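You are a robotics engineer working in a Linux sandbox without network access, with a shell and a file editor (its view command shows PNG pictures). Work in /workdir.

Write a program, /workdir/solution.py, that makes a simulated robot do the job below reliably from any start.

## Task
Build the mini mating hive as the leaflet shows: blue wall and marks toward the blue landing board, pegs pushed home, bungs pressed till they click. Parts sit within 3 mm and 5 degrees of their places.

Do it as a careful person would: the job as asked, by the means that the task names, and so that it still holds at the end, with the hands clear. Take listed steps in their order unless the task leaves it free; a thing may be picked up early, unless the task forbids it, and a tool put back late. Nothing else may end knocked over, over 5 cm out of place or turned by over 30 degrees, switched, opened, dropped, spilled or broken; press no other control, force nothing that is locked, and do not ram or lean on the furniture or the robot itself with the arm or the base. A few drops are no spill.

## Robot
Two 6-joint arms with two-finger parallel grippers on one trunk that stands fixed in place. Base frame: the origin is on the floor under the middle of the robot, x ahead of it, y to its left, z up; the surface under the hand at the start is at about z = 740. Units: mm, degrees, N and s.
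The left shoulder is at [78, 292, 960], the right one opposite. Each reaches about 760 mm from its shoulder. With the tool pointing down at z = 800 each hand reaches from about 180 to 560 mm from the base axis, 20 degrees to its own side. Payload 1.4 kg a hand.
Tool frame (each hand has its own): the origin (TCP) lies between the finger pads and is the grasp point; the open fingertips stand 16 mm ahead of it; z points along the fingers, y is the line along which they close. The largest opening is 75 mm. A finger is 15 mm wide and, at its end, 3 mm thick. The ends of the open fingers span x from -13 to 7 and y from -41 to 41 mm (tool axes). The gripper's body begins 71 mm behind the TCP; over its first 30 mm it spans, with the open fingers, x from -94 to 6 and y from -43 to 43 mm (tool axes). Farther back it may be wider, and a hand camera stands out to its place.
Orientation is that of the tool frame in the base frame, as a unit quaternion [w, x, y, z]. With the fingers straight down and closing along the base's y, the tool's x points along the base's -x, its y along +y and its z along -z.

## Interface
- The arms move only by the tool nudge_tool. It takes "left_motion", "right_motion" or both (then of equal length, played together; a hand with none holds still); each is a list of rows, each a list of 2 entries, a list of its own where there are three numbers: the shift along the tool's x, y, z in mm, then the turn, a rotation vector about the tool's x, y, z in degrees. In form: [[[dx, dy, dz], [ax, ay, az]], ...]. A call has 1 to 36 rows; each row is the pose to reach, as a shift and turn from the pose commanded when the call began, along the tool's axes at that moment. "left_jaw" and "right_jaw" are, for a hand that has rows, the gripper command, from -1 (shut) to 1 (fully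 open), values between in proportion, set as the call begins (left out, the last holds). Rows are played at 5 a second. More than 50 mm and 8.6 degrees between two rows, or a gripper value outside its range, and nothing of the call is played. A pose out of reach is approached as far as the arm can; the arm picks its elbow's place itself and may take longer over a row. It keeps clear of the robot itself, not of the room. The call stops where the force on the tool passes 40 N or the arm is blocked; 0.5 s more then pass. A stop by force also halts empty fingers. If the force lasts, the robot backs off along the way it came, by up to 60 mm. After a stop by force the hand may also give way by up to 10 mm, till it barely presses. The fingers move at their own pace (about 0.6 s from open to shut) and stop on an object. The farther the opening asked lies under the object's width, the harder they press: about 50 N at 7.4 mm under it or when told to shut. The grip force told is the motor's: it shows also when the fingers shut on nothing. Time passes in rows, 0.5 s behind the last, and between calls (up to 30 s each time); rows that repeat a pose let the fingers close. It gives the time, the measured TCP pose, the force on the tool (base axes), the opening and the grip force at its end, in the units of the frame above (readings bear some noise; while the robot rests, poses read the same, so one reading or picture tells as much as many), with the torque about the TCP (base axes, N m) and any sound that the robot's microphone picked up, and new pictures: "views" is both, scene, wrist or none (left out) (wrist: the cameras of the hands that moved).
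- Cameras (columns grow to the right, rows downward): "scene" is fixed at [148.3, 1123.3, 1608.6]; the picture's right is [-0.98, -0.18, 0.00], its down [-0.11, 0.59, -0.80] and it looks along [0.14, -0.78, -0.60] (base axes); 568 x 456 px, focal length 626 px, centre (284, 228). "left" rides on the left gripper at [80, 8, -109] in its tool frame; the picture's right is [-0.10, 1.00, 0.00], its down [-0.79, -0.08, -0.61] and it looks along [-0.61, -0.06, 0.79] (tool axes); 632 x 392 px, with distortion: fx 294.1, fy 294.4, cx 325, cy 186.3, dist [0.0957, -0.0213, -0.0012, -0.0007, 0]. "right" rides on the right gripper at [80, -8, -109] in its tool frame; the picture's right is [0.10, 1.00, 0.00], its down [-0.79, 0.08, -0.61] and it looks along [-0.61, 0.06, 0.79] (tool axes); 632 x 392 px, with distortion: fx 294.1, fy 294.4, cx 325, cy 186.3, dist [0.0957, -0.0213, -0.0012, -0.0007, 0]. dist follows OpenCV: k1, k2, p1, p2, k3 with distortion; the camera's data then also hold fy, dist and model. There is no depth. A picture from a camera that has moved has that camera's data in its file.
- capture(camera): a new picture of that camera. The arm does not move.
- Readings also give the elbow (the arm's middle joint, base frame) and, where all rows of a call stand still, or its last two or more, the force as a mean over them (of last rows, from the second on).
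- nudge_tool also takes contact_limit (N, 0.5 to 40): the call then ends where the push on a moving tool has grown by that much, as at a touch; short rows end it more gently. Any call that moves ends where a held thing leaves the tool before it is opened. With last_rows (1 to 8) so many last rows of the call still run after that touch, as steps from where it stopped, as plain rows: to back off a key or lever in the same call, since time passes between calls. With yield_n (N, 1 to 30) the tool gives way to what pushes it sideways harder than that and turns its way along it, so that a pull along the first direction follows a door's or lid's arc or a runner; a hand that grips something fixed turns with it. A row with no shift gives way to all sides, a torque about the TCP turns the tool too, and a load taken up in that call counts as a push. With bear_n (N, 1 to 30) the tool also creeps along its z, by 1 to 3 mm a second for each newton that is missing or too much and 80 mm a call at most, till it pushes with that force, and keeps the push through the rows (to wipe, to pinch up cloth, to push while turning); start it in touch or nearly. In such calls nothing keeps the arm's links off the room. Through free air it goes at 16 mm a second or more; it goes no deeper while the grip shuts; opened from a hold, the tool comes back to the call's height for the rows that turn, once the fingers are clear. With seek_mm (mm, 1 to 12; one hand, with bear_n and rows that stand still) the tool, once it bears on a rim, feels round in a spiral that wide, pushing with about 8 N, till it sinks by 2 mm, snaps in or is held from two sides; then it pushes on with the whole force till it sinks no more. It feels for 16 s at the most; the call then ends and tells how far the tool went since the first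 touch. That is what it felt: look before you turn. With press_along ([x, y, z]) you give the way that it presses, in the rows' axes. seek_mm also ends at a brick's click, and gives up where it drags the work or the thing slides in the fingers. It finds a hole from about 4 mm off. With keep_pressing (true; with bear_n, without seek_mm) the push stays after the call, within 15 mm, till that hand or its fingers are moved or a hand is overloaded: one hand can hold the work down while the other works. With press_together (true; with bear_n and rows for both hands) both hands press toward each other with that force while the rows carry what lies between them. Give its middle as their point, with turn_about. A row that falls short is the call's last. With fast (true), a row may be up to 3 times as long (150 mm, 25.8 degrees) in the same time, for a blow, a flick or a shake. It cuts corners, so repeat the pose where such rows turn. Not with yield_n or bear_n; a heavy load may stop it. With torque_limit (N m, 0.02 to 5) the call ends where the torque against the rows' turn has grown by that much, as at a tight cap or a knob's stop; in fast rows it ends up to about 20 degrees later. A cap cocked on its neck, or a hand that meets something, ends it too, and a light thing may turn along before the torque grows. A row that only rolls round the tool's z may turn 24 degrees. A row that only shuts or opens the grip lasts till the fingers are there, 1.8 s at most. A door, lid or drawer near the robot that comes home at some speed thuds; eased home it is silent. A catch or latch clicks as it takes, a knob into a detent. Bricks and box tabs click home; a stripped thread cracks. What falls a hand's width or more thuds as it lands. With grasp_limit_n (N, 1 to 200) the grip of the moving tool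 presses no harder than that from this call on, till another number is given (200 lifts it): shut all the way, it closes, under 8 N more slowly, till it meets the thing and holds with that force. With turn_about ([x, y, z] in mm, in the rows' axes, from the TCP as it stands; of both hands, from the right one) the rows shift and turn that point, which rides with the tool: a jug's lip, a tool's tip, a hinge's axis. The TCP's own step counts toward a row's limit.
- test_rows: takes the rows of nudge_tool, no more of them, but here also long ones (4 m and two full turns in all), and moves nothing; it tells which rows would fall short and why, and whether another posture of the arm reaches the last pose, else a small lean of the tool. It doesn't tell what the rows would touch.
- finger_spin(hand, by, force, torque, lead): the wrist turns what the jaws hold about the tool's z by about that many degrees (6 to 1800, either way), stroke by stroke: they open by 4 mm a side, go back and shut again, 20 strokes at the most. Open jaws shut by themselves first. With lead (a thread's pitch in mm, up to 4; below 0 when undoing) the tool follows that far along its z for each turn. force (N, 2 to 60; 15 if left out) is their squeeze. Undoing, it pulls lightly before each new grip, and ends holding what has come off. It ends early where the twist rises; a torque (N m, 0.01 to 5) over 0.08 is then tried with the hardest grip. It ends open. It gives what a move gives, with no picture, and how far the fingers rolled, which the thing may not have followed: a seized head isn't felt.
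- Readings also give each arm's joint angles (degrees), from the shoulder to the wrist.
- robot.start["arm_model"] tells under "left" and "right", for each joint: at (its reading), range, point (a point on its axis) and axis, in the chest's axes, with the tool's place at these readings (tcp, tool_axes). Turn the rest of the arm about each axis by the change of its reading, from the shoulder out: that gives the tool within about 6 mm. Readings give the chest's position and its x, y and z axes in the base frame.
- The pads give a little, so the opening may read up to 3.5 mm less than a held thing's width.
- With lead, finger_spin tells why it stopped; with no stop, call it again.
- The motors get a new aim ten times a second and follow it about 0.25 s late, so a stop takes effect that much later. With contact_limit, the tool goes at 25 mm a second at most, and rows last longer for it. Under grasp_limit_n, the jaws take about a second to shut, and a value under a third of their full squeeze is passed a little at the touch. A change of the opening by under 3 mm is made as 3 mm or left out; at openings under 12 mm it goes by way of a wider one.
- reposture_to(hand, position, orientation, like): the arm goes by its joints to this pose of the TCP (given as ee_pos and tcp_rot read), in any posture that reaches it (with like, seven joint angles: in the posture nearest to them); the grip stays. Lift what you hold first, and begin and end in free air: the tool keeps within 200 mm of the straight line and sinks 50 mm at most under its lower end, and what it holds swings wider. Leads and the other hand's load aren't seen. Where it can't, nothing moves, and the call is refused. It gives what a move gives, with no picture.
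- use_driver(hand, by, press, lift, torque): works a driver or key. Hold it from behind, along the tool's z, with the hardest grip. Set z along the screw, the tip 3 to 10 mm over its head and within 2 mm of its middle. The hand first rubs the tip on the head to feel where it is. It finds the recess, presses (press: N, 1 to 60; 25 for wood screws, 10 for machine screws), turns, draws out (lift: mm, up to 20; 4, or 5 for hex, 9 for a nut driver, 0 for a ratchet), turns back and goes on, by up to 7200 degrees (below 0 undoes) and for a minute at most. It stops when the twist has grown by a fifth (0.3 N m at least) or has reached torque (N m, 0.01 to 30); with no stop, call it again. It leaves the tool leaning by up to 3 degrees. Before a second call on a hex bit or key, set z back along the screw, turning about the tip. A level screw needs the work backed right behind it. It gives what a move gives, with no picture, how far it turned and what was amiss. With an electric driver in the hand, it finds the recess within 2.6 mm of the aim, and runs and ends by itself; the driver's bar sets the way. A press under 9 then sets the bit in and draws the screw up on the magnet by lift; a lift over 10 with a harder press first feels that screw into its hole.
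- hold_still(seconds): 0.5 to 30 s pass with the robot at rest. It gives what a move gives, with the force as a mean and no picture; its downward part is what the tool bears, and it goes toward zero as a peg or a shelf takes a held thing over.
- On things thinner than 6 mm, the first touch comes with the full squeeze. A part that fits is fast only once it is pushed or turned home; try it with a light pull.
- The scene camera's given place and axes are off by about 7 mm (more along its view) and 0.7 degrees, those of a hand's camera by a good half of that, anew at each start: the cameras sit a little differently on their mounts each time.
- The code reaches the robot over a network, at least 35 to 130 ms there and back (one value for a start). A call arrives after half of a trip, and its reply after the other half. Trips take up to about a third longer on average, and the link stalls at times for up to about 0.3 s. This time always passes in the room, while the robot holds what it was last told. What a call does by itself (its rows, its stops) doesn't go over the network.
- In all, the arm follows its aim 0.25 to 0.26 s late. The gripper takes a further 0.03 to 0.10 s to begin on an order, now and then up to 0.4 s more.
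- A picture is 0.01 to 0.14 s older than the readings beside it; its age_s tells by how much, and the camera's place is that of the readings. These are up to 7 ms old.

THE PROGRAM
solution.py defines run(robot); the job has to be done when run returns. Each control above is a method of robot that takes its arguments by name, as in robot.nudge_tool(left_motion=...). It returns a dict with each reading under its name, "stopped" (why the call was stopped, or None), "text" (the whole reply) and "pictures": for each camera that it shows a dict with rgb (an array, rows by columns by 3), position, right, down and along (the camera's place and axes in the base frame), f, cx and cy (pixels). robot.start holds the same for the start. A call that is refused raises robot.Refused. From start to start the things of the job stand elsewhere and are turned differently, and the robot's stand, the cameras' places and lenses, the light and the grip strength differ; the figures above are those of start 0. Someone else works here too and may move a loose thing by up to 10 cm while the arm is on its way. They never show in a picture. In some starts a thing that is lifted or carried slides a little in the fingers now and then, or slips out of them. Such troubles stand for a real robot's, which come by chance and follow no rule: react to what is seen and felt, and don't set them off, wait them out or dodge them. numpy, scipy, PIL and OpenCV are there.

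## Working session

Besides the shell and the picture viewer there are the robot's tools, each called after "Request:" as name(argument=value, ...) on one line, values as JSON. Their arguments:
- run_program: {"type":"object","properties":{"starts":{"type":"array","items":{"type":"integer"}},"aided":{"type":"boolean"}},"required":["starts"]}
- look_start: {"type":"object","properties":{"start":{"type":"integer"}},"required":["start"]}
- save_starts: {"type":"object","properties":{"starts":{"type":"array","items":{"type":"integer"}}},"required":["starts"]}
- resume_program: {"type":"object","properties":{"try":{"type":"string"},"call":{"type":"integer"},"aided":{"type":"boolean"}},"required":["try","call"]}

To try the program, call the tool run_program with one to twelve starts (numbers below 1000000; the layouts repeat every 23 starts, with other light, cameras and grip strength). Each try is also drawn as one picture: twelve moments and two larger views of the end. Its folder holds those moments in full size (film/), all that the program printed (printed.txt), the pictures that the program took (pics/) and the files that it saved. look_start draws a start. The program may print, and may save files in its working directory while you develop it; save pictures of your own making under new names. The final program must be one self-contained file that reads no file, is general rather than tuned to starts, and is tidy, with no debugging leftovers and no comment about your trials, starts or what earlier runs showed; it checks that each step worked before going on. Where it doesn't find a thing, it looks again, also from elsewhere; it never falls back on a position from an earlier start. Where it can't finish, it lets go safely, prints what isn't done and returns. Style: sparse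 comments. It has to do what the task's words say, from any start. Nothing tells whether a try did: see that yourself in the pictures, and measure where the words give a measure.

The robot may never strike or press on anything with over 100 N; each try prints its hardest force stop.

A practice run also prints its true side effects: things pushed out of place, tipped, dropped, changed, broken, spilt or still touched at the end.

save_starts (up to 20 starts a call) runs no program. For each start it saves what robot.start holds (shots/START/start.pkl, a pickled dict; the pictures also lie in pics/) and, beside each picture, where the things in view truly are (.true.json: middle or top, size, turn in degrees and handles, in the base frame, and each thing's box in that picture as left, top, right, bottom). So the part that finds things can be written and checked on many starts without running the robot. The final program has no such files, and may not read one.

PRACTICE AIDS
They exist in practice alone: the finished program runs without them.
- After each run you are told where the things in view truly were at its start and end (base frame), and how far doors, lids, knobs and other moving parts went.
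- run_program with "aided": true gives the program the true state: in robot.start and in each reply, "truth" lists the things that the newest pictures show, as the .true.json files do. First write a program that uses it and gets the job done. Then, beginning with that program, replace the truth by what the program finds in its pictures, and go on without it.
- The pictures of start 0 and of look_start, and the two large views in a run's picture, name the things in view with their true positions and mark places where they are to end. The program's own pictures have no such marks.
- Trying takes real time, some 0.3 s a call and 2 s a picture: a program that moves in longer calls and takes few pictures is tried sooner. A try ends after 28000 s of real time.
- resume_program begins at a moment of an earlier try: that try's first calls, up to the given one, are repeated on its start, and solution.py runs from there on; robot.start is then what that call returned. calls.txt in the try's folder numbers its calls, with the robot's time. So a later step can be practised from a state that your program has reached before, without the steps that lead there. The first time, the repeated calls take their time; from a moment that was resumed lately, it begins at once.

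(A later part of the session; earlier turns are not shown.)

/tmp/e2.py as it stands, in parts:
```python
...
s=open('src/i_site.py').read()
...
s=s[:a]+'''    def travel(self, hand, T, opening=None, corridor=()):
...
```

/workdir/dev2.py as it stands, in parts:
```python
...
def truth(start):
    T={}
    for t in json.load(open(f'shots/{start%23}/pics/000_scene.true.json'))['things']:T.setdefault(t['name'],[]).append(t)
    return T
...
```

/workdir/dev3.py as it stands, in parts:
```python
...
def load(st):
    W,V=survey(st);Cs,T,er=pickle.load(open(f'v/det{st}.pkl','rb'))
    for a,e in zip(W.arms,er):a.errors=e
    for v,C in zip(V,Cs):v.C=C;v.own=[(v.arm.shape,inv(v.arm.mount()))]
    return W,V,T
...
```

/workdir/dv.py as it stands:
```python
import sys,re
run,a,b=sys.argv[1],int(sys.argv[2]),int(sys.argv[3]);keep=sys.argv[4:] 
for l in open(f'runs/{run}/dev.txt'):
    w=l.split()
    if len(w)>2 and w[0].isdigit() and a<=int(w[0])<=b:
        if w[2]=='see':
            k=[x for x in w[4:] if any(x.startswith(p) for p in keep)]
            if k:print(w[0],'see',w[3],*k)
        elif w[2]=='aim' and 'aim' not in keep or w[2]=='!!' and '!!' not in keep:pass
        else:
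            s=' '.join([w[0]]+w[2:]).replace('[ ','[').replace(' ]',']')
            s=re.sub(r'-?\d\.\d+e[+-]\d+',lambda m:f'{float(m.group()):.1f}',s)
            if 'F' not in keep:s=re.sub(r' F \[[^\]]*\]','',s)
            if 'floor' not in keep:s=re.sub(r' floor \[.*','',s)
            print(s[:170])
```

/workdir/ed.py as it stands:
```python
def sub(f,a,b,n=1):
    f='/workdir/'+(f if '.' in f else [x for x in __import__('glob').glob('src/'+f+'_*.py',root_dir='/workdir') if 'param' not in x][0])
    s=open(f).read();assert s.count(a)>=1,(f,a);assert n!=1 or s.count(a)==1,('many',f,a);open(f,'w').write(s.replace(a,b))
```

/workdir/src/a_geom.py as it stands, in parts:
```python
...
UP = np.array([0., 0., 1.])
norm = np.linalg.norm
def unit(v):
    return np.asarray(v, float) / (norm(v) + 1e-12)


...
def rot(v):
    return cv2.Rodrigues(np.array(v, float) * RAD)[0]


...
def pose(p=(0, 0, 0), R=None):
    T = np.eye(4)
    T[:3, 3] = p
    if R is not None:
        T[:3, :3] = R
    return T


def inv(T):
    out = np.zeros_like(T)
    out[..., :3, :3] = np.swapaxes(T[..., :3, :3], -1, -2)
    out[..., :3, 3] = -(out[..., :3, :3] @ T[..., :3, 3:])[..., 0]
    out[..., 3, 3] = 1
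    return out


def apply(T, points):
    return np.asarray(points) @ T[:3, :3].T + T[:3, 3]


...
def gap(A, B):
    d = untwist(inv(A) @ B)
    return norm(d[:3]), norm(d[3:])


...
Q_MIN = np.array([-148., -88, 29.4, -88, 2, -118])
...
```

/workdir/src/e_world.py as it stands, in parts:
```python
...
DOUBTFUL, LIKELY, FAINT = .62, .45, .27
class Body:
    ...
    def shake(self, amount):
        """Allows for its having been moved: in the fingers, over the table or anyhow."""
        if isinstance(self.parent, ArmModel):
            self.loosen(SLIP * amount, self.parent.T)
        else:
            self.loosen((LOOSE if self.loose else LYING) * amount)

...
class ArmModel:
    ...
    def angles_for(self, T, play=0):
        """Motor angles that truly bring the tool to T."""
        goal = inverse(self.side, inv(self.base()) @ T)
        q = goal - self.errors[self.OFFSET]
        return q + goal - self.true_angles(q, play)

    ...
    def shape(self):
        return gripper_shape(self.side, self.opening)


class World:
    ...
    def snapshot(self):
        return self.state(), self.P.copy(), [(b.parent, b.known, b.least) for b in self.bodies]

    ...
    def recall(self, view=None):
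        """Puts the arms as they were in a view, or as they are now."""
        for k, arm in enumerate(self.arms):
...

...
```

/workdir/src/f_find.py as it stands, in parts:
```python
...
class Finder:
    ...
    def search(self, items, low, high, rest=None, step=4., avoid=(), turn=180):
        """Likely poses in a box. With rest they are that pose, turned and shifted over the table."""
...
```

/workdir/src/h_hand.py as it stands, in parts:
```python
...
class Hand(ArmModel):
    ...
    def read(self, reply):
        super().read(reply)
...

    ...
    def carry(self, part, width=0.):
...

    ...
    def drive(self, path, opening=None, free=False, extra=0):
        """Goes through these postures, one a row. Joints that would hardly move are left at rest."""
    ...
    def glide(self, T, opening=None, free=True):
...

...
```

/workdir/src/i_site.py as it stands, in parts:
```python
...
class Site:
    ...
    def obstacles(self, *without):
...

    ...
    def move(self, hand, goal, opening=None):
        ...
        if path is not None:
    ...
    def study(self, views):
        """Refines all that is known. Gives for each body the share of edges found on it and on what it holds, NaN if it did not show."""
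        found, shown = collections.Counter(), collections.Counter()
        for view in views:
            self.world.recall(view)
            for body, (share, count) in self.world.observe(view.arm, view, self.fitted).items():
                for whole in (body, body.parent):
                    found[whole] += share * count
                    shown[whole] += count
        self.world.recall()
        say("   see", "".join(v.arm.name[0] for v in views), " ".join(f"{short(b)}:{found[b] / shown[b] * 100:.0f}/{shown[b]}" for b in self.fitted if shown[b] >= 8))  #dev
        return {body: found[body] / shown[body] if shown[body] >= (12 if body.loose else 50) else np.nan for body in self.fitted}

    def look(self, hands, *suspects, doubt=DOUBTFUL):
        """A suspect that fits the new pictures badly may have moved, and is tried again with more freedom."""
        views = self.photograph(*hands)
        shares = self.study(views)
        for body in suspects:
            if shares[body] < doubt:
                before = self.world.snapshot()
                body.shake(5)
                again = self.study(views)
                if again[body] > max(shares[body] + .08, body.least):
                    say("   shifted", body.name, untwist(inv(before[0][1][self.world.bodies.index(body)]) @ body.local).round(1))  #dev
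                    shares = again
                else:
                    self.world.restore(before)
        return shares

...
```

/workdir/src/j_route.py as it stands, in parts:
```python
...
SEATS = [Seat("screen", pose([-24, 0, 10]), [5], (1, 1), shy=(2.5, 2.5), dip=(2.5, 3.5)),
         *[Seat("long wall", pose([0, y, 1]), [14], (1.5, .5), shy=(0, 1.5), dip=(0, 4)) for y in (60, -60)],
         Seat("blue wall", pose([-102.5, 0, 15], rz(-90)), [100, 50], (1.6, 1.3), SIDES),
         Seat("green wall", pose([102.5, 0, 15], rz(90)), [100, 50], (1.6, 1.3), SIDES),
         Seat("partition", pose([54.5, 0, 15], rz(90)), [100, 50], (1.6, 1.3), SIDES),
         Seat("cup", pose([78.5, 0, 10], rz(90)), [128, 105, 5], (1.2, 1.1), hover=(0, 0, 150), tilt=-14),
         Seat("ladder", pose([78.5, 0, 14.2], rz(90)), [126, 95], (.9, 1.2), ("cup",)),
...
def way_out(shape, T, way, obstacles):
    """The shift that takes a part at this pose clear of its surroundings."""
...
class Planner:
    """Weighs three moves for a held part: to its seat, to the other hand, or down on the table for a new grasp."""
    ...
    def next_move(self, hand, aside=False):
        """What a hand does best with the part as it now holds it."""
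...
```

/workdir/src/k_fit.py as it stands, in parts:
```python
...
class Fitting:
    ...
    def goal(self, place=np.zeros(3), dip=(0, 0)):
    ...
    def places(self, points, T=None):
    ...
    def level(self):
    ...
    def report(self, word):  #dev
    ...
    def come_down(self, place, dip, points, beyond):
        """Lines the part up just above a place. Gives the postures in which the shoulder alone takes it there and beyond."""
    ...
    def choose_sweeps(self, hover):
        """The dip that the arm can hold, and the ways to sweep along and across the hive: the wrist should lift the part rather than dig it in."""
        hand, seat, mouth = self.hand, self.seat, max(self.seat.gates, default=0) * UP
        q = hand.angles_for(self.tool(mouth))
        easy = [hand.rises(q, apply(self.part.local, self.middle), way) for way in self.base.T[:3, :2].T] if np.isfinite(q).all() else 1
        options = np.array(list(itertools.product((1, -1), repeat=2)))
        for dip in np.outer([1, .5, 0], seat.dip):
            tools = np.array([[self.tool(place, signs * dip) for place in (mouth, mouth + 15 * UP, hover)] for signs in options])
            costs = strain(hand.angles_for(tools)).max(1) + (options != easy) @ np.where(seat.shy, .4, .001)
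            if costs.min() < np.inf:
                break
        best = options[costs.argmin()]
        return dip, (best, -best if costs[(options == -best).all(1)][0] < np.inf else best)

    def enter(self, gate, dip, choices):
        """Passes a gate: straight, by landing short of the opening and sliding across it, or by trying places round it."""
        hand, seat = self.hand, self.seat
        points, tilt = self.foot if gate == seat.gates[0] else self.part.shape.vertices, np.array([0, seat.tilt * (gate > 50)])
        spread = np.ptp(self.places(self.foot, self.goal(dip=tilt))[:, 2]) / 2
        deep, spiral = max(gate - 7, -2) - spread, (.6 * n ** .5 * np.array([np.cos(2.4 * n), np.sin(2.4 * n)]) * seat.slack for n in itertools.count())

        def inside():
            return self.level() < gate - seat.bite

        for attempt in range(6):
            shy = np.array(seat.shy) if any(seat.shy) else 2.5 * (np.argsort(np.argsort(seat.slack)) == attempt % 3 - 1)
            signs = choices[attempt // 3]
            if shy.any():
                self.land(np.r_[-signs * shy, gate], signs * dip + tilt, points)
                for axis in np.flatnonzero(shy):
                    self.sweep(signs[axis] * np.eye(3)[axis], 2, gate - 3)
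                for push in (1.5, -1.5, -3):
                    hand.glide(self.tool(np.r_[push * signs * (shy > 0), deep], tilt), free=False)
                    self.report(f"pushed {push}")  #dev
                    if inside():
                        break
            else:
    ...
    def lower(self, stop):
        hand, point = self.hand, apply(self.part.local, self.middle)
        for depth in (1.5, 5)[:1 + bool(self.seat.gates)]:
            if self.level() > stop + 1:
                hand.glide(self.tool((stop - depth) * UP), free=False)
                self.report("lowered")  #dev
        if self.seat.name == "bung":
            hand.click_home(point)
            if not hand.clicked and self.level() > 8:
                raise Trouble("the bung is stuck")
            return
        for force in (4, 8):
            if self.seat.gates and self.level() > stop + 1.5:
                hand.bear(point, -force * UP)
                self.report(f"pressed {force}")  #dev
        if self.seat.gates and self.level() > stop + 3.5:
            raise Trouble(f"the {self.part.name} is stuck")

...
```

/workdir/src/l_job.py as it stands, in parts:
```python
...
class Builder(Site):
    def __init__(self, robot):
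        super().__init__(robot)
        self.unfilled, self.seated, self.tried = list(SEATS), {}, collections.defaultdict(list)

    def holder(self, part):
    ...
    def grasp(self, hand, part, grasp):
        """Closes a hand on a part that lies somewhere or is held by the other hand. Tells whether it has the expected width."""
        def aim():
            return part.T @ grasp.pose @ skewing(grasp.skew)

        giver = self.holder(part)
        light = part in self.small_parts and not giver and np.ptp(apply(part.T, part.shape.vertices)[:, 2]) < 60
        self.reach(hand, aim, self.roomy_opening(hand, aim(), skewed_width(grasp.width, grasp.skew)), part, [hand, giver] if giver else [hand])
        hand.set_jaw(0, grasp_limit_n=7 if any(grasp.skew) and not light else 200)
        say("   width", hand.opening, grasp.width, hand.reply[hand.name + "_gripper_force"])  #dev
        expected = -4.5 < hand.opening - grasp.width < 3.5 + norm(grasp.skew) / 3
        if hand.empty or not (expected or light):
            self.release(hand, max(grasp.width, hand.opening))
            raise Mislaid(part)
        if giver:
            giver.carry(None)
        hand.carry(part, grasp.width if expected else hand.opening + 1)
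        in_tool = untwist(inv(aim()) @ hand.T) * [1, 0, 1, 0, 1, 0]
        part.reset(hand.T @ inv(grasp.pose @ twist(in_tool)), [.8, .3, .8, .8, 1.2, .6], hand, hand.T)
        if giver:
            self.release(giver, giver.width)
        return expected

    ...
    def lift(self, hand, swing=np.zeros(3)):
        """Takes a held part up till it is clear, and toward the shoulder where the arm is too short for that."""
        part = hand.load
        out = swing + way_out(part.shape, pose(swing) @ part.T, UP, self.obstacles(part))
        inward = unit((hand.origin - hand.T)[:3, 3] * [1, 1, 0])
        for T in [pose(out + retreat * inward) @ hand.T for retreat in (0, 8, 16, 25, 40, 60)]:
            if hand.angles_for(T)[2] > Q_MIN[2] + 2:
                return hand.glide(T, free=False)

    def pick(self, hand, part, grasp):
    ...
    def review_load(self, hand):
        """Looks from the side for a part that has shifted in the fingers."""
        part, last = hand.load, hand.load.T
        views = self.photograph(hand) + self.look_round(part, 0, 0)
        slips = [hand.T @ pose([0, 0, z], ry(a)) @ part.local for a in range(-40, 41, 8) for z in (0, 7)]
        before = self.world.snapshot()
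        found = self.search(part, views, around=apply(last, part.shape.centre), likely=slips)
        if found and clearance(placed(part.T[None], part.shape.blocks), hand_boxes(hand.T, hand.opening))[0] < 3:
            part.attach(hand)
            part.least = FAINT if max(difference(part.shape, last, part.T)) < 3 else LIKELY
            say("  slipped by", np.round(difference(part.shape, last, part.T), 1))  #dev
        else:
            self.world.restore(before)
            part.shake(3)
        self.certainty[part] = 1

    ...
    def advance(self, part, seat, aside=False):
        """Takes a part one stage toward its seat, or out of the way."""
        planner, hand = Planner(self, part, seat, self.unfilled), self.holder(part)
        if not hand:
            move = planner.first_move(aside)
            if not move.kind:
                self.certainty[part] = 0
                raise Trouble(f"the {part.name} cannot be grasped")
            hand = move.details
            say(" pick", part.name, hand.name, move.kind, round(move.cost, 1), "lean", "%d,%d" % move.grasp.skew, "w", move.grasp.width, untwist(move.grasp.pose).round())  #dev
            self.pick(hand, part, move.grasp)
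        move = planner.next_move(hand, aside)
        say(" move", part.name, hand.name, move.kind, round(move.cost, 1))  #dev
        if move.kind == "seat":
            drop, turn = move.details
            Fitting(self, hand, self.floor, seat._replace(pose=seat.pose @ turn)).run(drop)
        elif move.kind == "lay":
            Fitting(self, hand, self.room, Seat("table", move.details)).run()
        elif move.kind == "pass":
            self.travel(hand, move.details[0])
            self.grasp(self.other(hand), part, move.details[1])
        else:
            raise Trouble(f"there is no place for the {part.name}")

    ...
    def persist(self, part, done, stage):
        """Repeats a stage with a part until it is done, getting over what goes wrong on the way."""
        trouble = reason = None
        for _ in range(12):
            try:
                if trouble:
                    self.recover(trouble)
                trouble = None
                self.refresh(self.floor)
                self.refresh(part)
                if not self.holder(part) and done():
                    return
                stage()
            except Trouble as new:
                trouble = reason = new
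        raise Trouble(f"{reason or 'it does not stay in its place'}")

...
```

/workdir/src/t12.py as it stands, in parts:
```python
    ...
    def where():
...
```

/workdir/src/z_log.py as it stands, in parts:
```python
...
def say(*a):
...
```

View /workdir/v/a.png

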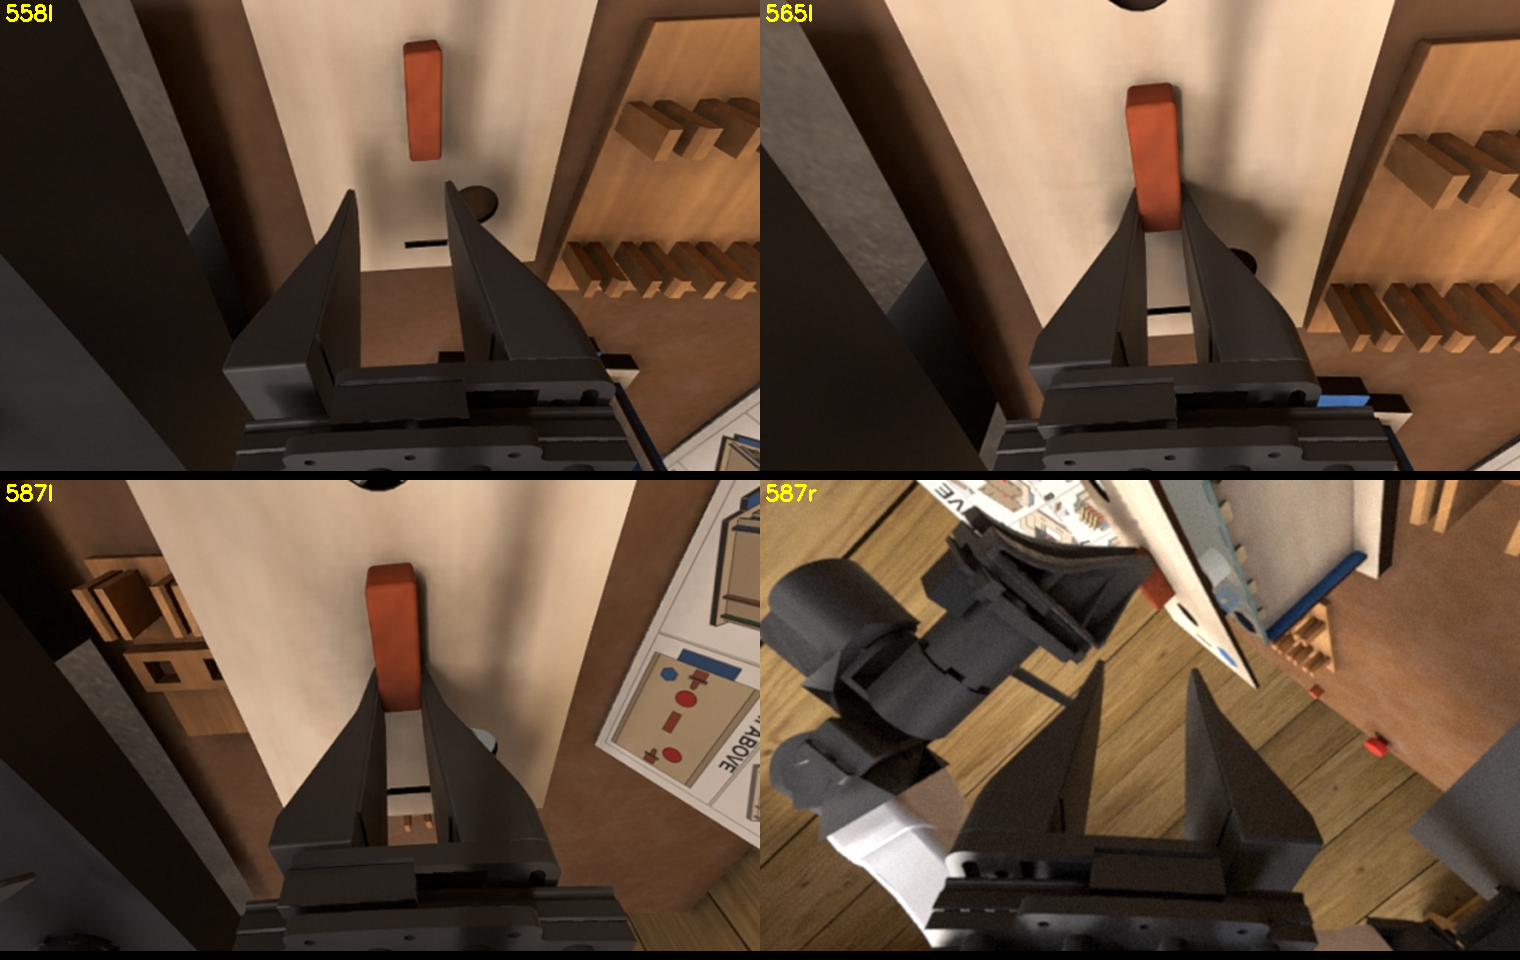

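```bash
cd /workdir && sed -n 1,110p src/e_world.py; grep -n "LIKELY\b.*=\|DOUBTFUL\b.*=" src/[a-h]_*.py | head
```

```text
# ---------------------------------------------------------------- what is known: a Kalman filter over arms and parts

LYING, LOOSE, SLIP = np.array([1, 1, 0, 0, 0, .6]), np.array([1, 1, 1, 2, 2, 2]), np.array([1, .05, 1, .1, 1.5, .1])
DOUBTFUL, LIKELY, FAINT = .62, .45, .27


class Body:
    """A part. Its pose is kept relative to a parent: the room (None), a hand or another part."""

    def __init__(self, world, name, shape, loose=True):
        self.world, self.name, self.shape, self.loose, self.slot = world, name, shape, loose, world.allot(6)
        self.parent, self.local, self.known, self.least = None, np.eye(4), False, LIKELY
        world.bodies.append(self)

    @property
    def T(self):
        return self.local if self.parent is None else self.parent.T @ self.local

    def jacobian(self):
        J = np.zeros((6, len(self.world.P))) if self.parent is None else self.parent.jacobian()
        J[:, self.slot] += adjoint(self.T)
        return J

    def loosen(self, spread, frame=None):
        """Adds uncertainty along the axes of a frame; by default the room's, at the body's origin."""
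        A = adjoint(inv(self.T) @ (pose(self.T[:3, 3]) if frame is None else frame))
        self.world.P[self.slot, self.slot] += A @ np.diag(np.square(spread)) @ A.T

    def shake(self, amount):
        """Allows for its having been moved: in the fingers, over the table or anyhow."""
        if isinstance(self.parent, ArmModel):
            self.loosen(SLIP * amount, self.parent.T)
        else:
            self.loosen((LOOSE if self.loose else LYING) * amount)

    def attach(self, parent):
        T, J, P = self.T, self.jacobian(), self.world.P
        F = np.eye(len(P))
        F[self.slot] = adjoint(inv(T)) @ (J if parent is None else J - parent.jacobian())
        self.world.P = F @ P @ F.T
        self.parent, self.local = parent, T if parent is None else inv(parent.T) @ T

    def reset(self, T, spread, parent=None, frame=None):
        self.parent, self.local = parent, T if parent is None else inv(parent.T) @ T
        self.world.P[self.slot] = self.world.P[:, self.slot] = 0
        self.known, self.least = True, LIKELY
        self.loosen(spread, frame)


class ArmModel:
    """Where a hand and its camera truly are, given the motor readings."""
    OFFSET, BASE, PLAY, MOUNT, DRIFT = (slice(k, k + 6) for k in range(0, 30, 6))
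    DRIFT_SPREAD = np.array([.07, .06, .06, .1, .1, .12])
    PLAY_SCALE = np.array([.2, 3, 3, .4, .6, .8])

    def __init__(self, world, name):
        self.world, self.name, self.side = world, name, 1 if name == "left" else -1
        self.slot, self.origin = world.allot(30), pose([60, 300 * self.side, 960])
        self.errors = np.r_[np.zeros(6), 0, 0, -2, 0, -.6, 0, -.19, -.19, -.07, -.09, -.15, -.13, np.zeros(12)]
        spread = np.r_[.8, .9, 1.2, 3.5, 2, 2.5, 5, 5, 4, .5, .5, .2, [.05] * 6, 2.5, 2.5, 4.5, .3, .3, .3, self.DRIFT_SPREAD]
        usual, mix = np.array([15., 20, 85, 75, 90, 15]), np.eye(30)
        mix[6:9, :6] = -(adjoint(pose(-forward(self.side, usual)[:3, 3])) @ joint_twists(self.side, usual))[:3]
        world.P[self.slot, self.slot] = mix @ np.diag(spread ** 2) @ mix.T
        self.q, self.command, self.play, self.opening, self.cached = None, None, np.zeros(6), 75., None

    def read(self, reply):
        q = np.delete(reply[self.name + "_joint angles"], 2)
        T = pose(reply[self.name + "_ee_pos"], quaternion_matrix(reply[self.name + "_tcp_rot"]))
        J = adjoint(inv(T)) @ joint_twists(self.side, q)
        weight = 1 / np.square([.12, .12, .12, .06, .06, .06])
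        q = q + np.linalg.solve(J.T * weight @ J + np.eye(6) / .04 ** 2, J.T @ (weight * untwist(inv(forward(self.side, q)) @ T)))
        if self.command is None:
            self.command = self.q = q
        least, most = (np.tanh((self.command - q + stray) / self.PLAY_SCALE) for stray in (-.2, .2))
        self.assume(q, np.clip((self.link - q) / self.errors[self.PLAY], least, most), reply[self.name + "_gripper_width"])

    @property
    def link(self):
        """The readings less the play in the gears."""
        return self.q + self.errors[self.PLAY] * self.play

    def assume(self, q, play, opening):
        moved = np.maximum(abs(q + self.errors[self.PLAY] * play - self.link) - .04, 0)
        kept = np.exp(-moved / 30 - .05 * min(moved.max(), 2))
        drift = np.arange(len(self.world.P))[self.slot][self.DRIFT]
        self.errors[self.DRIFT] *= kept
        self.world.P[drift] *= kept[:, None]
        self.world.P[:, drift] *= kept
        self.world.P[drift, drift] += (1 - kept ** 2) * self.DRIFT_SPREAD ** 2
        self.q, self.play, self.opening, self.cached = q, play, opening, None

    def true_angles(self, q, play):
        e, pitch, roll = self.errors, (q[..., 1:4].sum(-1) - 180) * RAD, (q[..., 4] - 90) * RAD
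        q = q + e[self.OFFSET] + e[self.PLAY] * play + e[self.DRIFT]
        q[..., 3] -= np.sin(pitch) * (.35 + .25 * np.cos(roll))
        q[..., 4] -= np.sin(roll) * np.cos(pitch) * .28
        return q

    def base(self):
        return self.origin @ twist(self.errors[self.BASE]) @ inv(self.origin)

    def tool_at(self, q, play=0):
        return self.base() @ forward(self.side, self.true_angles(q, play))

    def angles_for(self, T, play=0):
        """Motor angles that truly bring the tool to T."""
        goal = inverse(self.side, inv(self.base()) @ T)
        q = goal - self.errors[self.OFFSET]
        return q + goal - self.true_angles(q, play)
src/e_world.py:5:DOUBTFUL, LIKELY, FAINT = .62, .45, .27
```

```bash
cd /workdir && cat > sh.py <<'E'
import re,glob,numpy as np
for f in sorted(glob.glob('runs/02[3-9]*/dev.txt')):
    L=open(f).read().split('\n')
    for i,l in enumerate(L):
        if ' shifted ' in l:
            w=l.split();name=l.split('shifted ')[1].split(' [')[0];v=np.array(l.split('[')[1].rstrip(']').split(),float)
            k=name[:3]
            sh=lambda s:[x for x in s.split() if x.startswith(k)]
            if np.linalg.norm(v[:3])>2.5 or np.linalg.norm(v[3:])>3:
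                nxt=next((x for x in L[i+1:] if ' see ' in x),'')
                print(f[5:-8].replace('_start','/'),w[0],name,round(np.linalg.norm(v[:3])),round(np.linalg.norm(v[3:])),sh(L[i-2]),sh(L[i-1]),sh(nxt))
E
python3 sh.py | tr -d "'" | cut -c1-110 > /tmp/sh.txt; wc -l /tmp/sh.txt; grep -v "frame\|peg\|bung\|long" /tmp/sh.txt | head -70
```

```text
59 /tmp/sh.txt
023/1 272 cup 7 4 [cup:26/92] [cup:50/88] [cup:37/246]
023/1 275 cup 5 0 [cup:37/246] [cup:63/218] [cup:54/157]
023/10 381 ladder 2 6 [lad:41/100] [lad:52/82] [lad:21/82]
023/3 59 white slide 5 1 [whi:50/169] [whi:98/168] [whi:27/180]
023/3 61 white slide 3 0 [whi:27/180] [whi:99/178] [whi:99/179]
023/3 109 floor 5 0 [flo:55/173] [flo:100/187] [flo:100/187]
023/7 187 wall rack 10 3 [walr:12/933] [walr:72/931] [walr:78/982]
023/8 457 cup 4 3 [cup:50/123] [cup:59/126] [cup:56/114]
023/8 553 ladder 3 2 [lad:57/44] [lad:75/40] [lad:45/40]
023/8 556 ladder 3 2 [lad:45/40] [lad:55/44] [lad:60/40]
023/8 696 yellow slide 8 5 [yel:35/82] [yel:85/104] [yel:88/93]
023/8 716 white slide 2 8 [whi:8/79] [whi:100/50] [whi:81/73]
024/13 95 floor 4 0 [flo:44/145] [flo:97/160] []
024/13 232 blue wall 6 3 [blu:50/232] [blu:62/220] [blu:90/391]
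024/14 59 white slide 5 2 [whi:59/160] [whi:96/157] [whi:95/168]
024/14 78 floor 6 0 [flo:40/330] [flo:80/332] [flo:56/378]
024/14 830 floor 6 0 [flo:15/662] [flo:69/673] [flo:82/683]
024/16 243 green wall 11 7 [gre:50/138] [gre:75/154] [gre:78/356]
024/17 402 cup 4 2 [cup:44/86] [cup:63/100] [cup:58/119]
024/17 614 ladder 1 8 [lad:36/58] [lad:50/40] [lad:37/35]
024/17 616 ladder 3 5 [lad:37/35] [lad:85/33] [lad:83/41]
024/18 260 partition 6 2 [par:61/137] [par:71/198] [par:72/386]
024/19 279 cup 11 4 [cup:21/441] [cup:54/431] [cup:60/385]
024/19 281 cup 3 1 [cup:60/385] [cup:80/420] [cup:77/278]
024/20 485 floor 3 0 [flo:19/279] [flo:80/271] [flo:88/609]
024/21 255 cup 4 5 [cup:54/116] [cup:69/117] [cup:52/124]
024/22 558 lid 14 1 [lid:3/279] [lid:59/263] [lid:50/306]
```

```bash
cd /workdir && sed -n '/^def trials/,$p' src/f_find.py; cat > sh2.py <<'E'
import re,glob,numpy as np,collections
R=collections.defaultdict(list)
for f in sorted(glob.glob('runs/02[3-9]*/dev.txt')):
    L=open(f).read().split('\n');cert={};picked=set()
    for i,l in enumerate(L):
        m=re.search(r' search (.+?) ([\d.]+) (True|False)',l)
        if m: cert[m.group(1)]=float(m.group(2));picked.discard(m.group(1))
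        m=re.search(r' pick (.+?) (left|right)',l)
        if m and m.group(1) in cert and m.group(1) not in picked and m.group(1) not in('peg','bung'):
            name=m.group(1);picked.add(name);k=name[:3];sh={}
            for x in L[i+1:i+14]:
                if ' at grasp' in x or 'TROUBLE' in x:break
                if ' see ' in x:
                    for y in x.split():
                        if y.startswith(k+':'): sh[x.split()[0]]=int(y.split(':')[1].split('/')[0])
            if sh:R[name].append(min(sh.values())-round(100*cert[name]))
for k,v in R.items():print(k,sorted(v))
E
python3 sh2.py
```

```text
def trials(world, group, found, views, spread, shuffled=False):
    """Tries poses of a group [(body, pose in the group)] against the edges in the best views."""
    results, before, first = [], world.snapshot(), group[0][0]
    for score, T in found:
        first.reset(T, spread)
        for body, place in group[1:]:
            body.reset(T @ place, [1, 1, .2, .5, .2, .5], first)
        best = best_views(world, apply(T, first.shape.centre), views)[:5]
        share = agreement(world, [body for body, _ in group], rng.permutation(best) if shuffled else best)
        results.append(Trial(share + min(score, 1) / 2, share, first.T, world.snapshot()))
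        world.restore(before)
    return results


def winner(results):
    return max(results, key=lambda trial: trial.merit)


def locate(world, body, views, low, high, rests=(), contents=(), likely=()):
    """Finds a part: at the likely poses, else resting in one of these ways, else in any pose. Gives the share of its edges found."""
    group, shape, tried = [(body, np.eye(4)), *contents], body.shape, collections.defaultdict(list)
    items, small = [(b.shape, T) for b, T in group], shape.radius < 60
    best = winner([Trial(0, 0, None, world.snapshot())] + trials(world, group, [(.5, T) for T in likely], views, LOOSE * 1.2 if body.loose else LYING * 3))
    finder = Finder(world, views, [b for b, _ in group])
    rounds = [None] * small + list(rests) * (1 if len(rests) > 1 else 3) + [None] * 3 * body.loose
    for k, rest in enumerate(rounds):
        if best.share > max(.8 - .05 * k, .6):
            break
        found = finder.search(items, low, high, rest, avoid=tried[id(rest)])
        place = apply(found[0][1], shape.weight_centre)
        if rest is None and small:
            found = finder.orient(shape, apply(found[0][1], surface_points(shape)[0].mean(0)))
        found = distinct(found, shape, 7 if small else 3)
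        if len(shape.turns) == 1 and found:
            found += [(found[0][0], T) for T in flipped(shape, found[0][1])]
        outcome = trials(world, group, found, views, LOOSE * 1.5 if rest is None or len(rests) > 1 else LYING * 4)
        if max((trial.share for trial in outcome), default=0) < (.4 if rest is None else .25):
            tried[id(rest)].append((place, shape.radius))
        best = winner([best] + outcome)
    for _ in range(3):
        if body.loose and .2 < best.share < (.9 if small else .6):
            variants = [(2 * (best.merit - best.share), T) for T in [best.pose] * 2 + flipped(shape, best.pose) * small]
            best = winner([best] + trials(world, group, variants, views, LOOSE * (2 if small else 3.5), True))
    world.restore(best.state)
    return best.share
screen [-79, -78, -13, -12, -11, -10, -10, -9, -8, -6, -5, -4, -2, -2, -2, 1, 2, 3, 3, 3, 3, 3, 4, 4, 4, 5, 5, 6, 6, 6, 8, 11, 12, 13, 17]
cup [-19, -18, -15, -13, -5, 2, 4, 4, 5, 6, 6, 6, 7, 7, 7, 8, 9, 10, 11, 12, 12, 14, 18]
ladder [-18, -9, -8, -8, -6, -6, -3, -2, 0, 2, 3, 4, 4, 5, 5, 6, 6, 7, 7, 8, 12, 12, 16]
yellow slide [-13, -12, -6, 0, 0, 0, 2, 3, 4, 4, 4, 6, 6, 7, 7, 10, 11, 11, 12, 13, 15]
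white slide [-20, -17, -17, -15, -14, -6, -3, -3, 0, 0, 0, 0, 2, 5, 5, 7, 7, 8, 8, 10, 13, 13, 15, 15, 19]
cover [-93, -7, -7, -6, -6, -5, -5, -5, -5, -5, -4, -4, -4, -4, -3, -3, -2, -1, -1, 1, 2, 3, 3, 3]
lid [-43, -8, -6, -6, -5, -4, -3, -2, -2, -1, 0, 0, 0, 1, 1, 1, 3, 3, 4, 6, 6]
green wall [-10]
partition [-19, -11]
blue wall [-26, -20]
```

```bash
cd /workdir && python3 - <<'E'
from ed import sub
# refits must be better the farther they go
sub('i','''            if shares[body] < doubt:
                before = self.world.snapshot()
                body.shake(5)
                again = self.study(views)
                if again[body] > max(shares[body] + .08, body.least):''','''            if shares[body] < max(doubt, body.least):
                before, last = self.world.snapshot(), body.T
                body.shake(5)
                again = self.study(views)
                if again[body] > max(shares[body] + .08, body.least + min(gap(last, body.T)[0], 12) / 40 * (body.least <= LIKELY)):''')
sub('i','''        self.world.recall()
        say("  search"''','''        body.least = max(LIKELY, self.certainty[body] - .23 if body.loose else 0)
        self.world.recall()
        say("  search"''')
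sub('l','''for a in range(-40, 41, 8) for z in (0, 7)]''','''for a in range(-40, 41, 8) for z in (0, 7)]''')
sub('l','''        found = self.search(part, views, around=apply(last, part.shape.centre), likely=slips)''','''        found = self.search(part, views, [pose(last[2, 3] * UP, last[:3, :3])], apply(last, part.shape.centre), likely=slips)''')
sub('l','''        self.unfilled, self.seated, self.tried = list(SEATS), {}, collections.defaultdict(list)''','''        self.unfilled, self.seated, self.tried, self.attempts = list(SEATS), {}, collections.defaultdict(list), 0''')
sub('l','''        hand.carry(part, grasp.width if expected else hand.opening + 1)
''','''        hand.carry(part, grasp.width if expected else hand.opening + 1)
        self.attempts = 0
''')
sub('l','''        """Takes a part one stage toward its seat, or out of the way."""
        planner, hand = Planner(self, part, seat, self.unfilled), self.holder(part)
''','''        """Takes a part one stage toward its seat, or out of the way. One that would not go in is looked at, then grasped anew."""
        hand = self.holder(part)
        if hand and self.attempts == 1:
            self.review_load(hand)
        planner = Planner(self, part, seat, self.unfilled)
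''')
sub('l','''planner.next_move(hand, aside)''','''planner.next_move(hand, aside or self.attempts == 2)''')
sub('l','''        if move.kind == "seat":
            drop''','''        self.attempts = (self.attempts + 1) % 3
        if move.kind == "seat":
            drop''')
sub('l','for _ in range(12):','for _ in range(16):')
# cup: corner landing at the last gate
sub('j','''(1.2, 1.1), hover=(0, 0, 150), tilt=-14),''','''(1.2, 1.1), shy=(1.6, 2.5), dip=(1.5, 2.5), hover=(0, 0, 150), tilt=-14, bite=3.6),''')
sub('k','''            shy = np.array(seat.shy) if any(seat.shy) else 2.5''','''            shy = np.array(seat.shy) if snug else 2.5''')
sub('k','''signs * dip + tilt, points)''','''signs * dip * snug + tilt, points)''')
sub('k','''        spread = np.ptp(self.places(self.foot, self.goal(dip=tilt))[:, 2]) / 2
''','''        snug, spread = any(seat.shy) and gate == seat.gates[-1], np.ptp(self.places(self.foot, self.goal(dip=tilt))[:, 2]) / 2
''')
sub('k','''and the ways to sweep along and across the hive: the wrist should lift the part rather than dig it in."""''','''and the ways to sweep: the wrist should lift the part rather than dig it in, and the held side land first."""''')
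sub('k','''        options = np.array(list(itertools.product((1, -1), repeat=2)))
''','''        options, held_side = np.array(list(itertools.product((1, -1), repeat=2))), (seat.pose @ inv(self.part.local) - seat.pose)[1, 3]
''')
sub('k','''np.where(seat.shy, .4, .001)
''','''np.where(seat.shy, .4, .001) - options[:, 1] * held_side * dip[1] / 250
''')
sub('k','''        for depth in (1.5, 5)[:1 + bool(self.seat.gates)]:
            if self.level() > stop + 1:''','''        if self.seat.name == "ladder":
            hand.drive(self.come_down(UP, (0, 0), self.foot, 0))
            self.report("set down")  #dev
            stop += 2
        for depth in (1.5, 5)[:1 + bool(self.seat.gates)]:
            if self.level() > stop + 1:''')
E
python3 - <<'E'
import pickle
T=pickle.load(open('/workdir/truth.pk','rb'))
print(sorted({x[0] for tb in T.values() for v in tb.values() for x in v}))
E
cd /workdir; grep -n "pick .*wall\|pick partition\|wall rack" runs/024_start16/dev.txt | cut -c1-140; grep -h "pick .*wall\|pick partition" runs/02[34]*/dev.txt | grep -v "lean 0,0" | awk '{print $(NF>0?0:0)}' | sed 's/.*pick //; s/ w .*//' | sort | awk '{print $1,$NF}' | sort | uniq -c
```

```text
['entrance slide', 'entrance wall', 'feeder cup', 'feeder ladder', 'feeder partition', 'floor screen', 'hive floor', 'hive lid', 'inner cover', 'locking peg', 'long side wall', 'mini frame', 'vent slide', 'vent wall']
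2:  42    82   search wall rack 0.78 False [465. 441. 740.] [ -0.  -0. -93.]
101: 121   274  pick long wall left seat 5.8 lean 14,0 w 5.0 [ -0.   0. 101. 180.   0.   0.]
159: 180   391  pick long wall left seat 5.5 lean -14,0 w 5.0 [ 17.   0. 101.   0. 180.   0.]
197: 210   454  pick blue wall left seat 1.2 lean 0,0 w 5.0 [ 32.   0.  91. 180.   0.   0.]
228: 234   500  pick green wall left seat 5.5 lean -8,0 w 5.0 [-26.   0.  99.   0. 165.   0.]
264: 260   559  pick partition left seat 1.3 lean 0,0 w 5.0 [  9.   0.  92. 174.   0. -47.]
271: 270   582   search wall rack 0.4 True [443. 435. 740.] [  0.   0. -72.]
274: 270   582  pick partition left seat 1.4 lean 0,0 w 5.0 [  2.  -0.  91.   0. 165.  -0.]
397: 372   796   search wall rack 0.67 True [583. 429. 740.] [  0.   0. 107.]
     10 blue 0
      1 blue 8,0
      1 green -14
      2 green -8,0
      9 green 0
      3 long -14,0
      1 long -20,0
      1 long -26,0
      2 long -8
      1 long -8,0
     10 long 0
      2 long 14
      1 long 14,0
      1 long 20
      1 long 26,0
      5 long 8
      1 long 8,0
      1 partition -8
      9 partition 0
```

```bash
cd /workdir; python3 dv.py 024_start16 121 135 walr lon F| cut -c1-130 | head -14;  python3 dv.py 024_start16 180 190 walr lon F| cut -c1-130 | head -12; python3 dv.py 024_start16 210 218 walr blu F| cut -c1-130; python3 dv.py 024_start16 234 245 walr gre F| cut -c1-130;  python3 tr.py 024_start16 120 262 wall partition | cut -c1-330 | awk '{print $1, $0~/x/ ? "" : ""; }' >/dev/null; python3 - <<'E'
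import pickle,numpy as np
T=pickle.load(open('/workdir/truth.pk','rb'))['024_start16']
last=None
for n in sorted(T):
    if 120<=n<=262:
        x=[tuple(np.round(x[1:],0)) for x in T[n] if x[0]=='feeder partition']
        if x and x!=last:print(n,np.array(x[0]));last=x
E
```

```text
121 see rl walr:83/457 lon3:90/80 lon4:79/39
121 deviation [0.7 0.3] [0.3 0.1 -0.7 -0.1 -0.1 0.2] 0.0
121 DONE screen
121 CHECKPOINT 1 cpu 78 rss 288
121 pick long wall left seat 5.8 lean 14,0 w 5.0 [-0. 0. 101. 180. 0. 0.]
123 see l walr:68/1076 lon3:79/246 lon4:87/154
125 see l walr:67/1212 lon3:78/268 lon4:86/183
126 at grasp [-0. 0.4 -0.2 0.2 -0. -0.1] 26.14231619224038
127 width 7.4 5.0 46.3
129 width 4.4
130 see l walr:66/868 lon3:59/226 lon4:89/184
130 see l walr:66/869 lon3:65/225 lon4:90/181
130 in hand [14.2 0.1 100.8 179.4 0.0 -15.0]
130 move long wall left pass 19.3
180 see rl walr:82/363 lon3:87/461
180 deviation [0.1 0.] [-0. 0.1 -0.1 -0. -0. -0.] 0.0
180 DONE long wall
180 CHECKPOINT 2 cpu 83 rss 288
180 pick long wall left seat 5.5 lean -14,0 w 5.0 [17. 0. 101. 0. 180. 0.]
182 see l walr:64/957 lon4:69/228
184 see l walr:65/1031 lon4:72/245
185 at grasp [-0.6 1. -0.8 -0.2 0. 0.1] 31.14231619224038
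186 width 9.6 5.0 5.7
188 width 4.1
189 see l walr:64/800 lon4:69/188
189 in hand [19.8 -0.1 99.5 0.1 -179.8 -0.2]
210 see rl walr:66/29 blu:78/9
210 deviation [0.2 0.1] [-0.1 0.1 -0.1 0. -0. -0.] 0.0
210 DONE long wall
210 CHECKPOINT 3 cpu 87 rss 288
210 pick blue wall left seat 1.2 lean 0,0 w 5.0 [32. 0. 91. 180. 0. 0.]
212 see l walr:70/966 blu:66/214
214 see l walr:73/1047 blu:72/247
215 at grasp [-0.6 -0.2 -0.2 0.3 -0.1 -0.] 14.5
216 width 4.1 5.0 59.9
218 see l walr:72/792 blu:64/178
218 in hand [-31.4 -0. 91.2 180. 0.2 -0.2]
218 move blue wall left seat 0.1
234 see rl walr:77/661 gre:81/176
234 deviation [0.5 0.1] [0.2 -0.5 -0.1 -0. -0. 0.] 0.0
234 DONE blue wall
234 CHECKPOINT 4 cpu 88 rss 288
234 pick green wall left seat 5.5 lean -8,0 w 5.0 [-26. 0. 99. 0. 165. 0.]
236 see l walr:61/687 gre:65/207
236 see l walr:60/707 gre:62/207
238 see l walr:61/812 gre:63/230
238 see l walr:61/812 gre:63/230
239 at grasp [1. 0.7 -0.8 0. 0.2 0.1] 29.297791217831353
240 width 5.5 5.0 9.6
242 width 4.4
243 see l walr:9/548 gre:50/138
243 see l walr:10/543 gre:75/154
243 shifted green wall [-11.1 0.1 -1.6 -0.1 7.1 -0.1]
243 in hand [24.9 -1.3 99.2 0.2 -149.7 -1.1]
243 move green wall left seat 0.1
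245 q left [41. 30. 71. 59. 110. 39.]
120 [-314.   88.   10.  110.   -3.    0.]
127 [-314.   88.   11.  111.   -3.    1.]
128 [-314.   87.   10.  110.   -4.    0.]
186 [-314.   88.   10.  110.   -4.    0.]
241 [-336.   73.   11.  125.   -2.    5.]
244 [-338.   74.   11.  125.   -1.    5.]
245 [-332.   64.   10.  110.   18.    0.]
```

```bash
cd /workdir; python3 - <<'E'
from ed import sub
sub('l','''        """Takes a held part up till it is clear, and toward the shoulder where the arm is too short for that."""
        part = hand.load
        out = swing + way_out(part.shape, pose(swing) @ part.T, UP, self.obstacles(part))
        inward = unit((hand.origin - hand.T)[:3, 3] * [1, 1, 0])
        for T in [pose(out + retreat * inward) @ hand.T for retreat in (0, 8, 16, 25, 40, 60)]:
            if hand.angles_for(T)[2] > Q_MIN[2] + 2:
                return hand.glide(T, free=False)
''','''        """Takes a held part up till it is clear. Where the arm is too short for that, it tips the part about its foot."""
        part, axis = hand.load, unit(np.cross(UP, (hand.origin - hand.T)[:3, 3]))
        corners = apply(part.T, part.shape.vertices)
        foot = np.r_[corners[:, :2].mean(0), corners[:, 2].min()]
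        for angle in (0, 1.5, 3, 5, 8, 12):
            motion = pose(foot + swing, rot(angle * axis)) @ pose(-foot)
            T = pose(way_out(part.shape, motion @ part.T, UP, self.obstacles(part))) @ motion @ hand.T
            if hand.angles_for(T)[2] > Q_MIN[2] + 2:
                if angle: say("   tipped", angle)  #dev
                return hand.glide(T, free=False)
''')
E
python3 - <<'E'
import pickle,numpy as np,re
TT=pickle.load(open('/workdir/truth.pk','rb'))
for run,T in TT.items():
    L=open(f'/workdir/runs/{run}/dev.txt').read().split('\n')
    picks=[(int(l.split()[0]),' '.join(l.split()[3:]).split(' w ')[0]) for l in L if ' pick ' in l]
    end=next((n for n,p in picks if p.startswith('partition')),0);last=None;out={}
    for n in sorted(T):
        if 42<=n<=end:
            x=[np.array(x[1:]) for x in T[n] if x[0]=='feeder partition']
            if x:
                if last is not None and (np.linalg.norm(x[0][:2]-last[:2])>3 or abs(x[0][4]-last[4])>1.5):
                    p=[(m,p) for m,p in picks if m<=n][-1];out.setdefault(p,[]).append((n-p[0],round(np.linalg.norm(x[0][:2]-last[:2])),round(x[0][4]-last[4])))
                last=x[0]
    if out:print(run,out)
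E
```

```text
023_start4 {(98, 'long wall left seat 5.4 lean 8'): [(12, 2, 2)], (184, 'green wall left seat 7.5 lean -14'): [(30, 7, -1)]}
023_start7 {(57, 'screen left seat 1.0 lean 0'): [(23, 4, 0)], (89, 'long wall left seat 7.2 lean 14'): [(9, 3, 1)], (117, 'long wall left seat 8.7 lean 20'): [(8, 5, 4), (9, 4, 0)]}
023_start8 {(301, 'long wall left pass 12.9 lean -8'): [(7, 0, 2)], (345, 'long wall left seat 5.7 lean 14'): [(7, 2, 2), (8, 4, 0)]}
024_start12 {(132, 'long wall left pass 13.2 lean -8,0'): [(7, 3, 1)], (233, 'green wall left seat 5.2 lean -8,0'): [(8, 6, 2)]}
024_start15 {(89, 'long wall left seat 10.7 lean -26,0'): [(7, 5, 5), (8, 6, 15)], (130, 'long wall left seat 8.5 lean -20,0'): [(6, 8, 4), (7, 13, -81)]}
024_start16 {(234, 'green wall left seat 5.5 lean -8,0'): [(7, 27, 2), (11, 12, 19)]}
024_start17 {(116, 'screen left seat 1.0 lean 0,0'): [(23, 3, 0)], (196, 'long wall right pass 15.0 lean 8,0'): [(7, 7, -5), (8, 26, -4)]}
024_start19 {(92, 'screen left seat 1.4 lean 0,0'): [(19, 6, 1)]}
024_start9 {(133, 'screen left seat 0.9 lean 0,0'): [(47, 6, 1)]}
```

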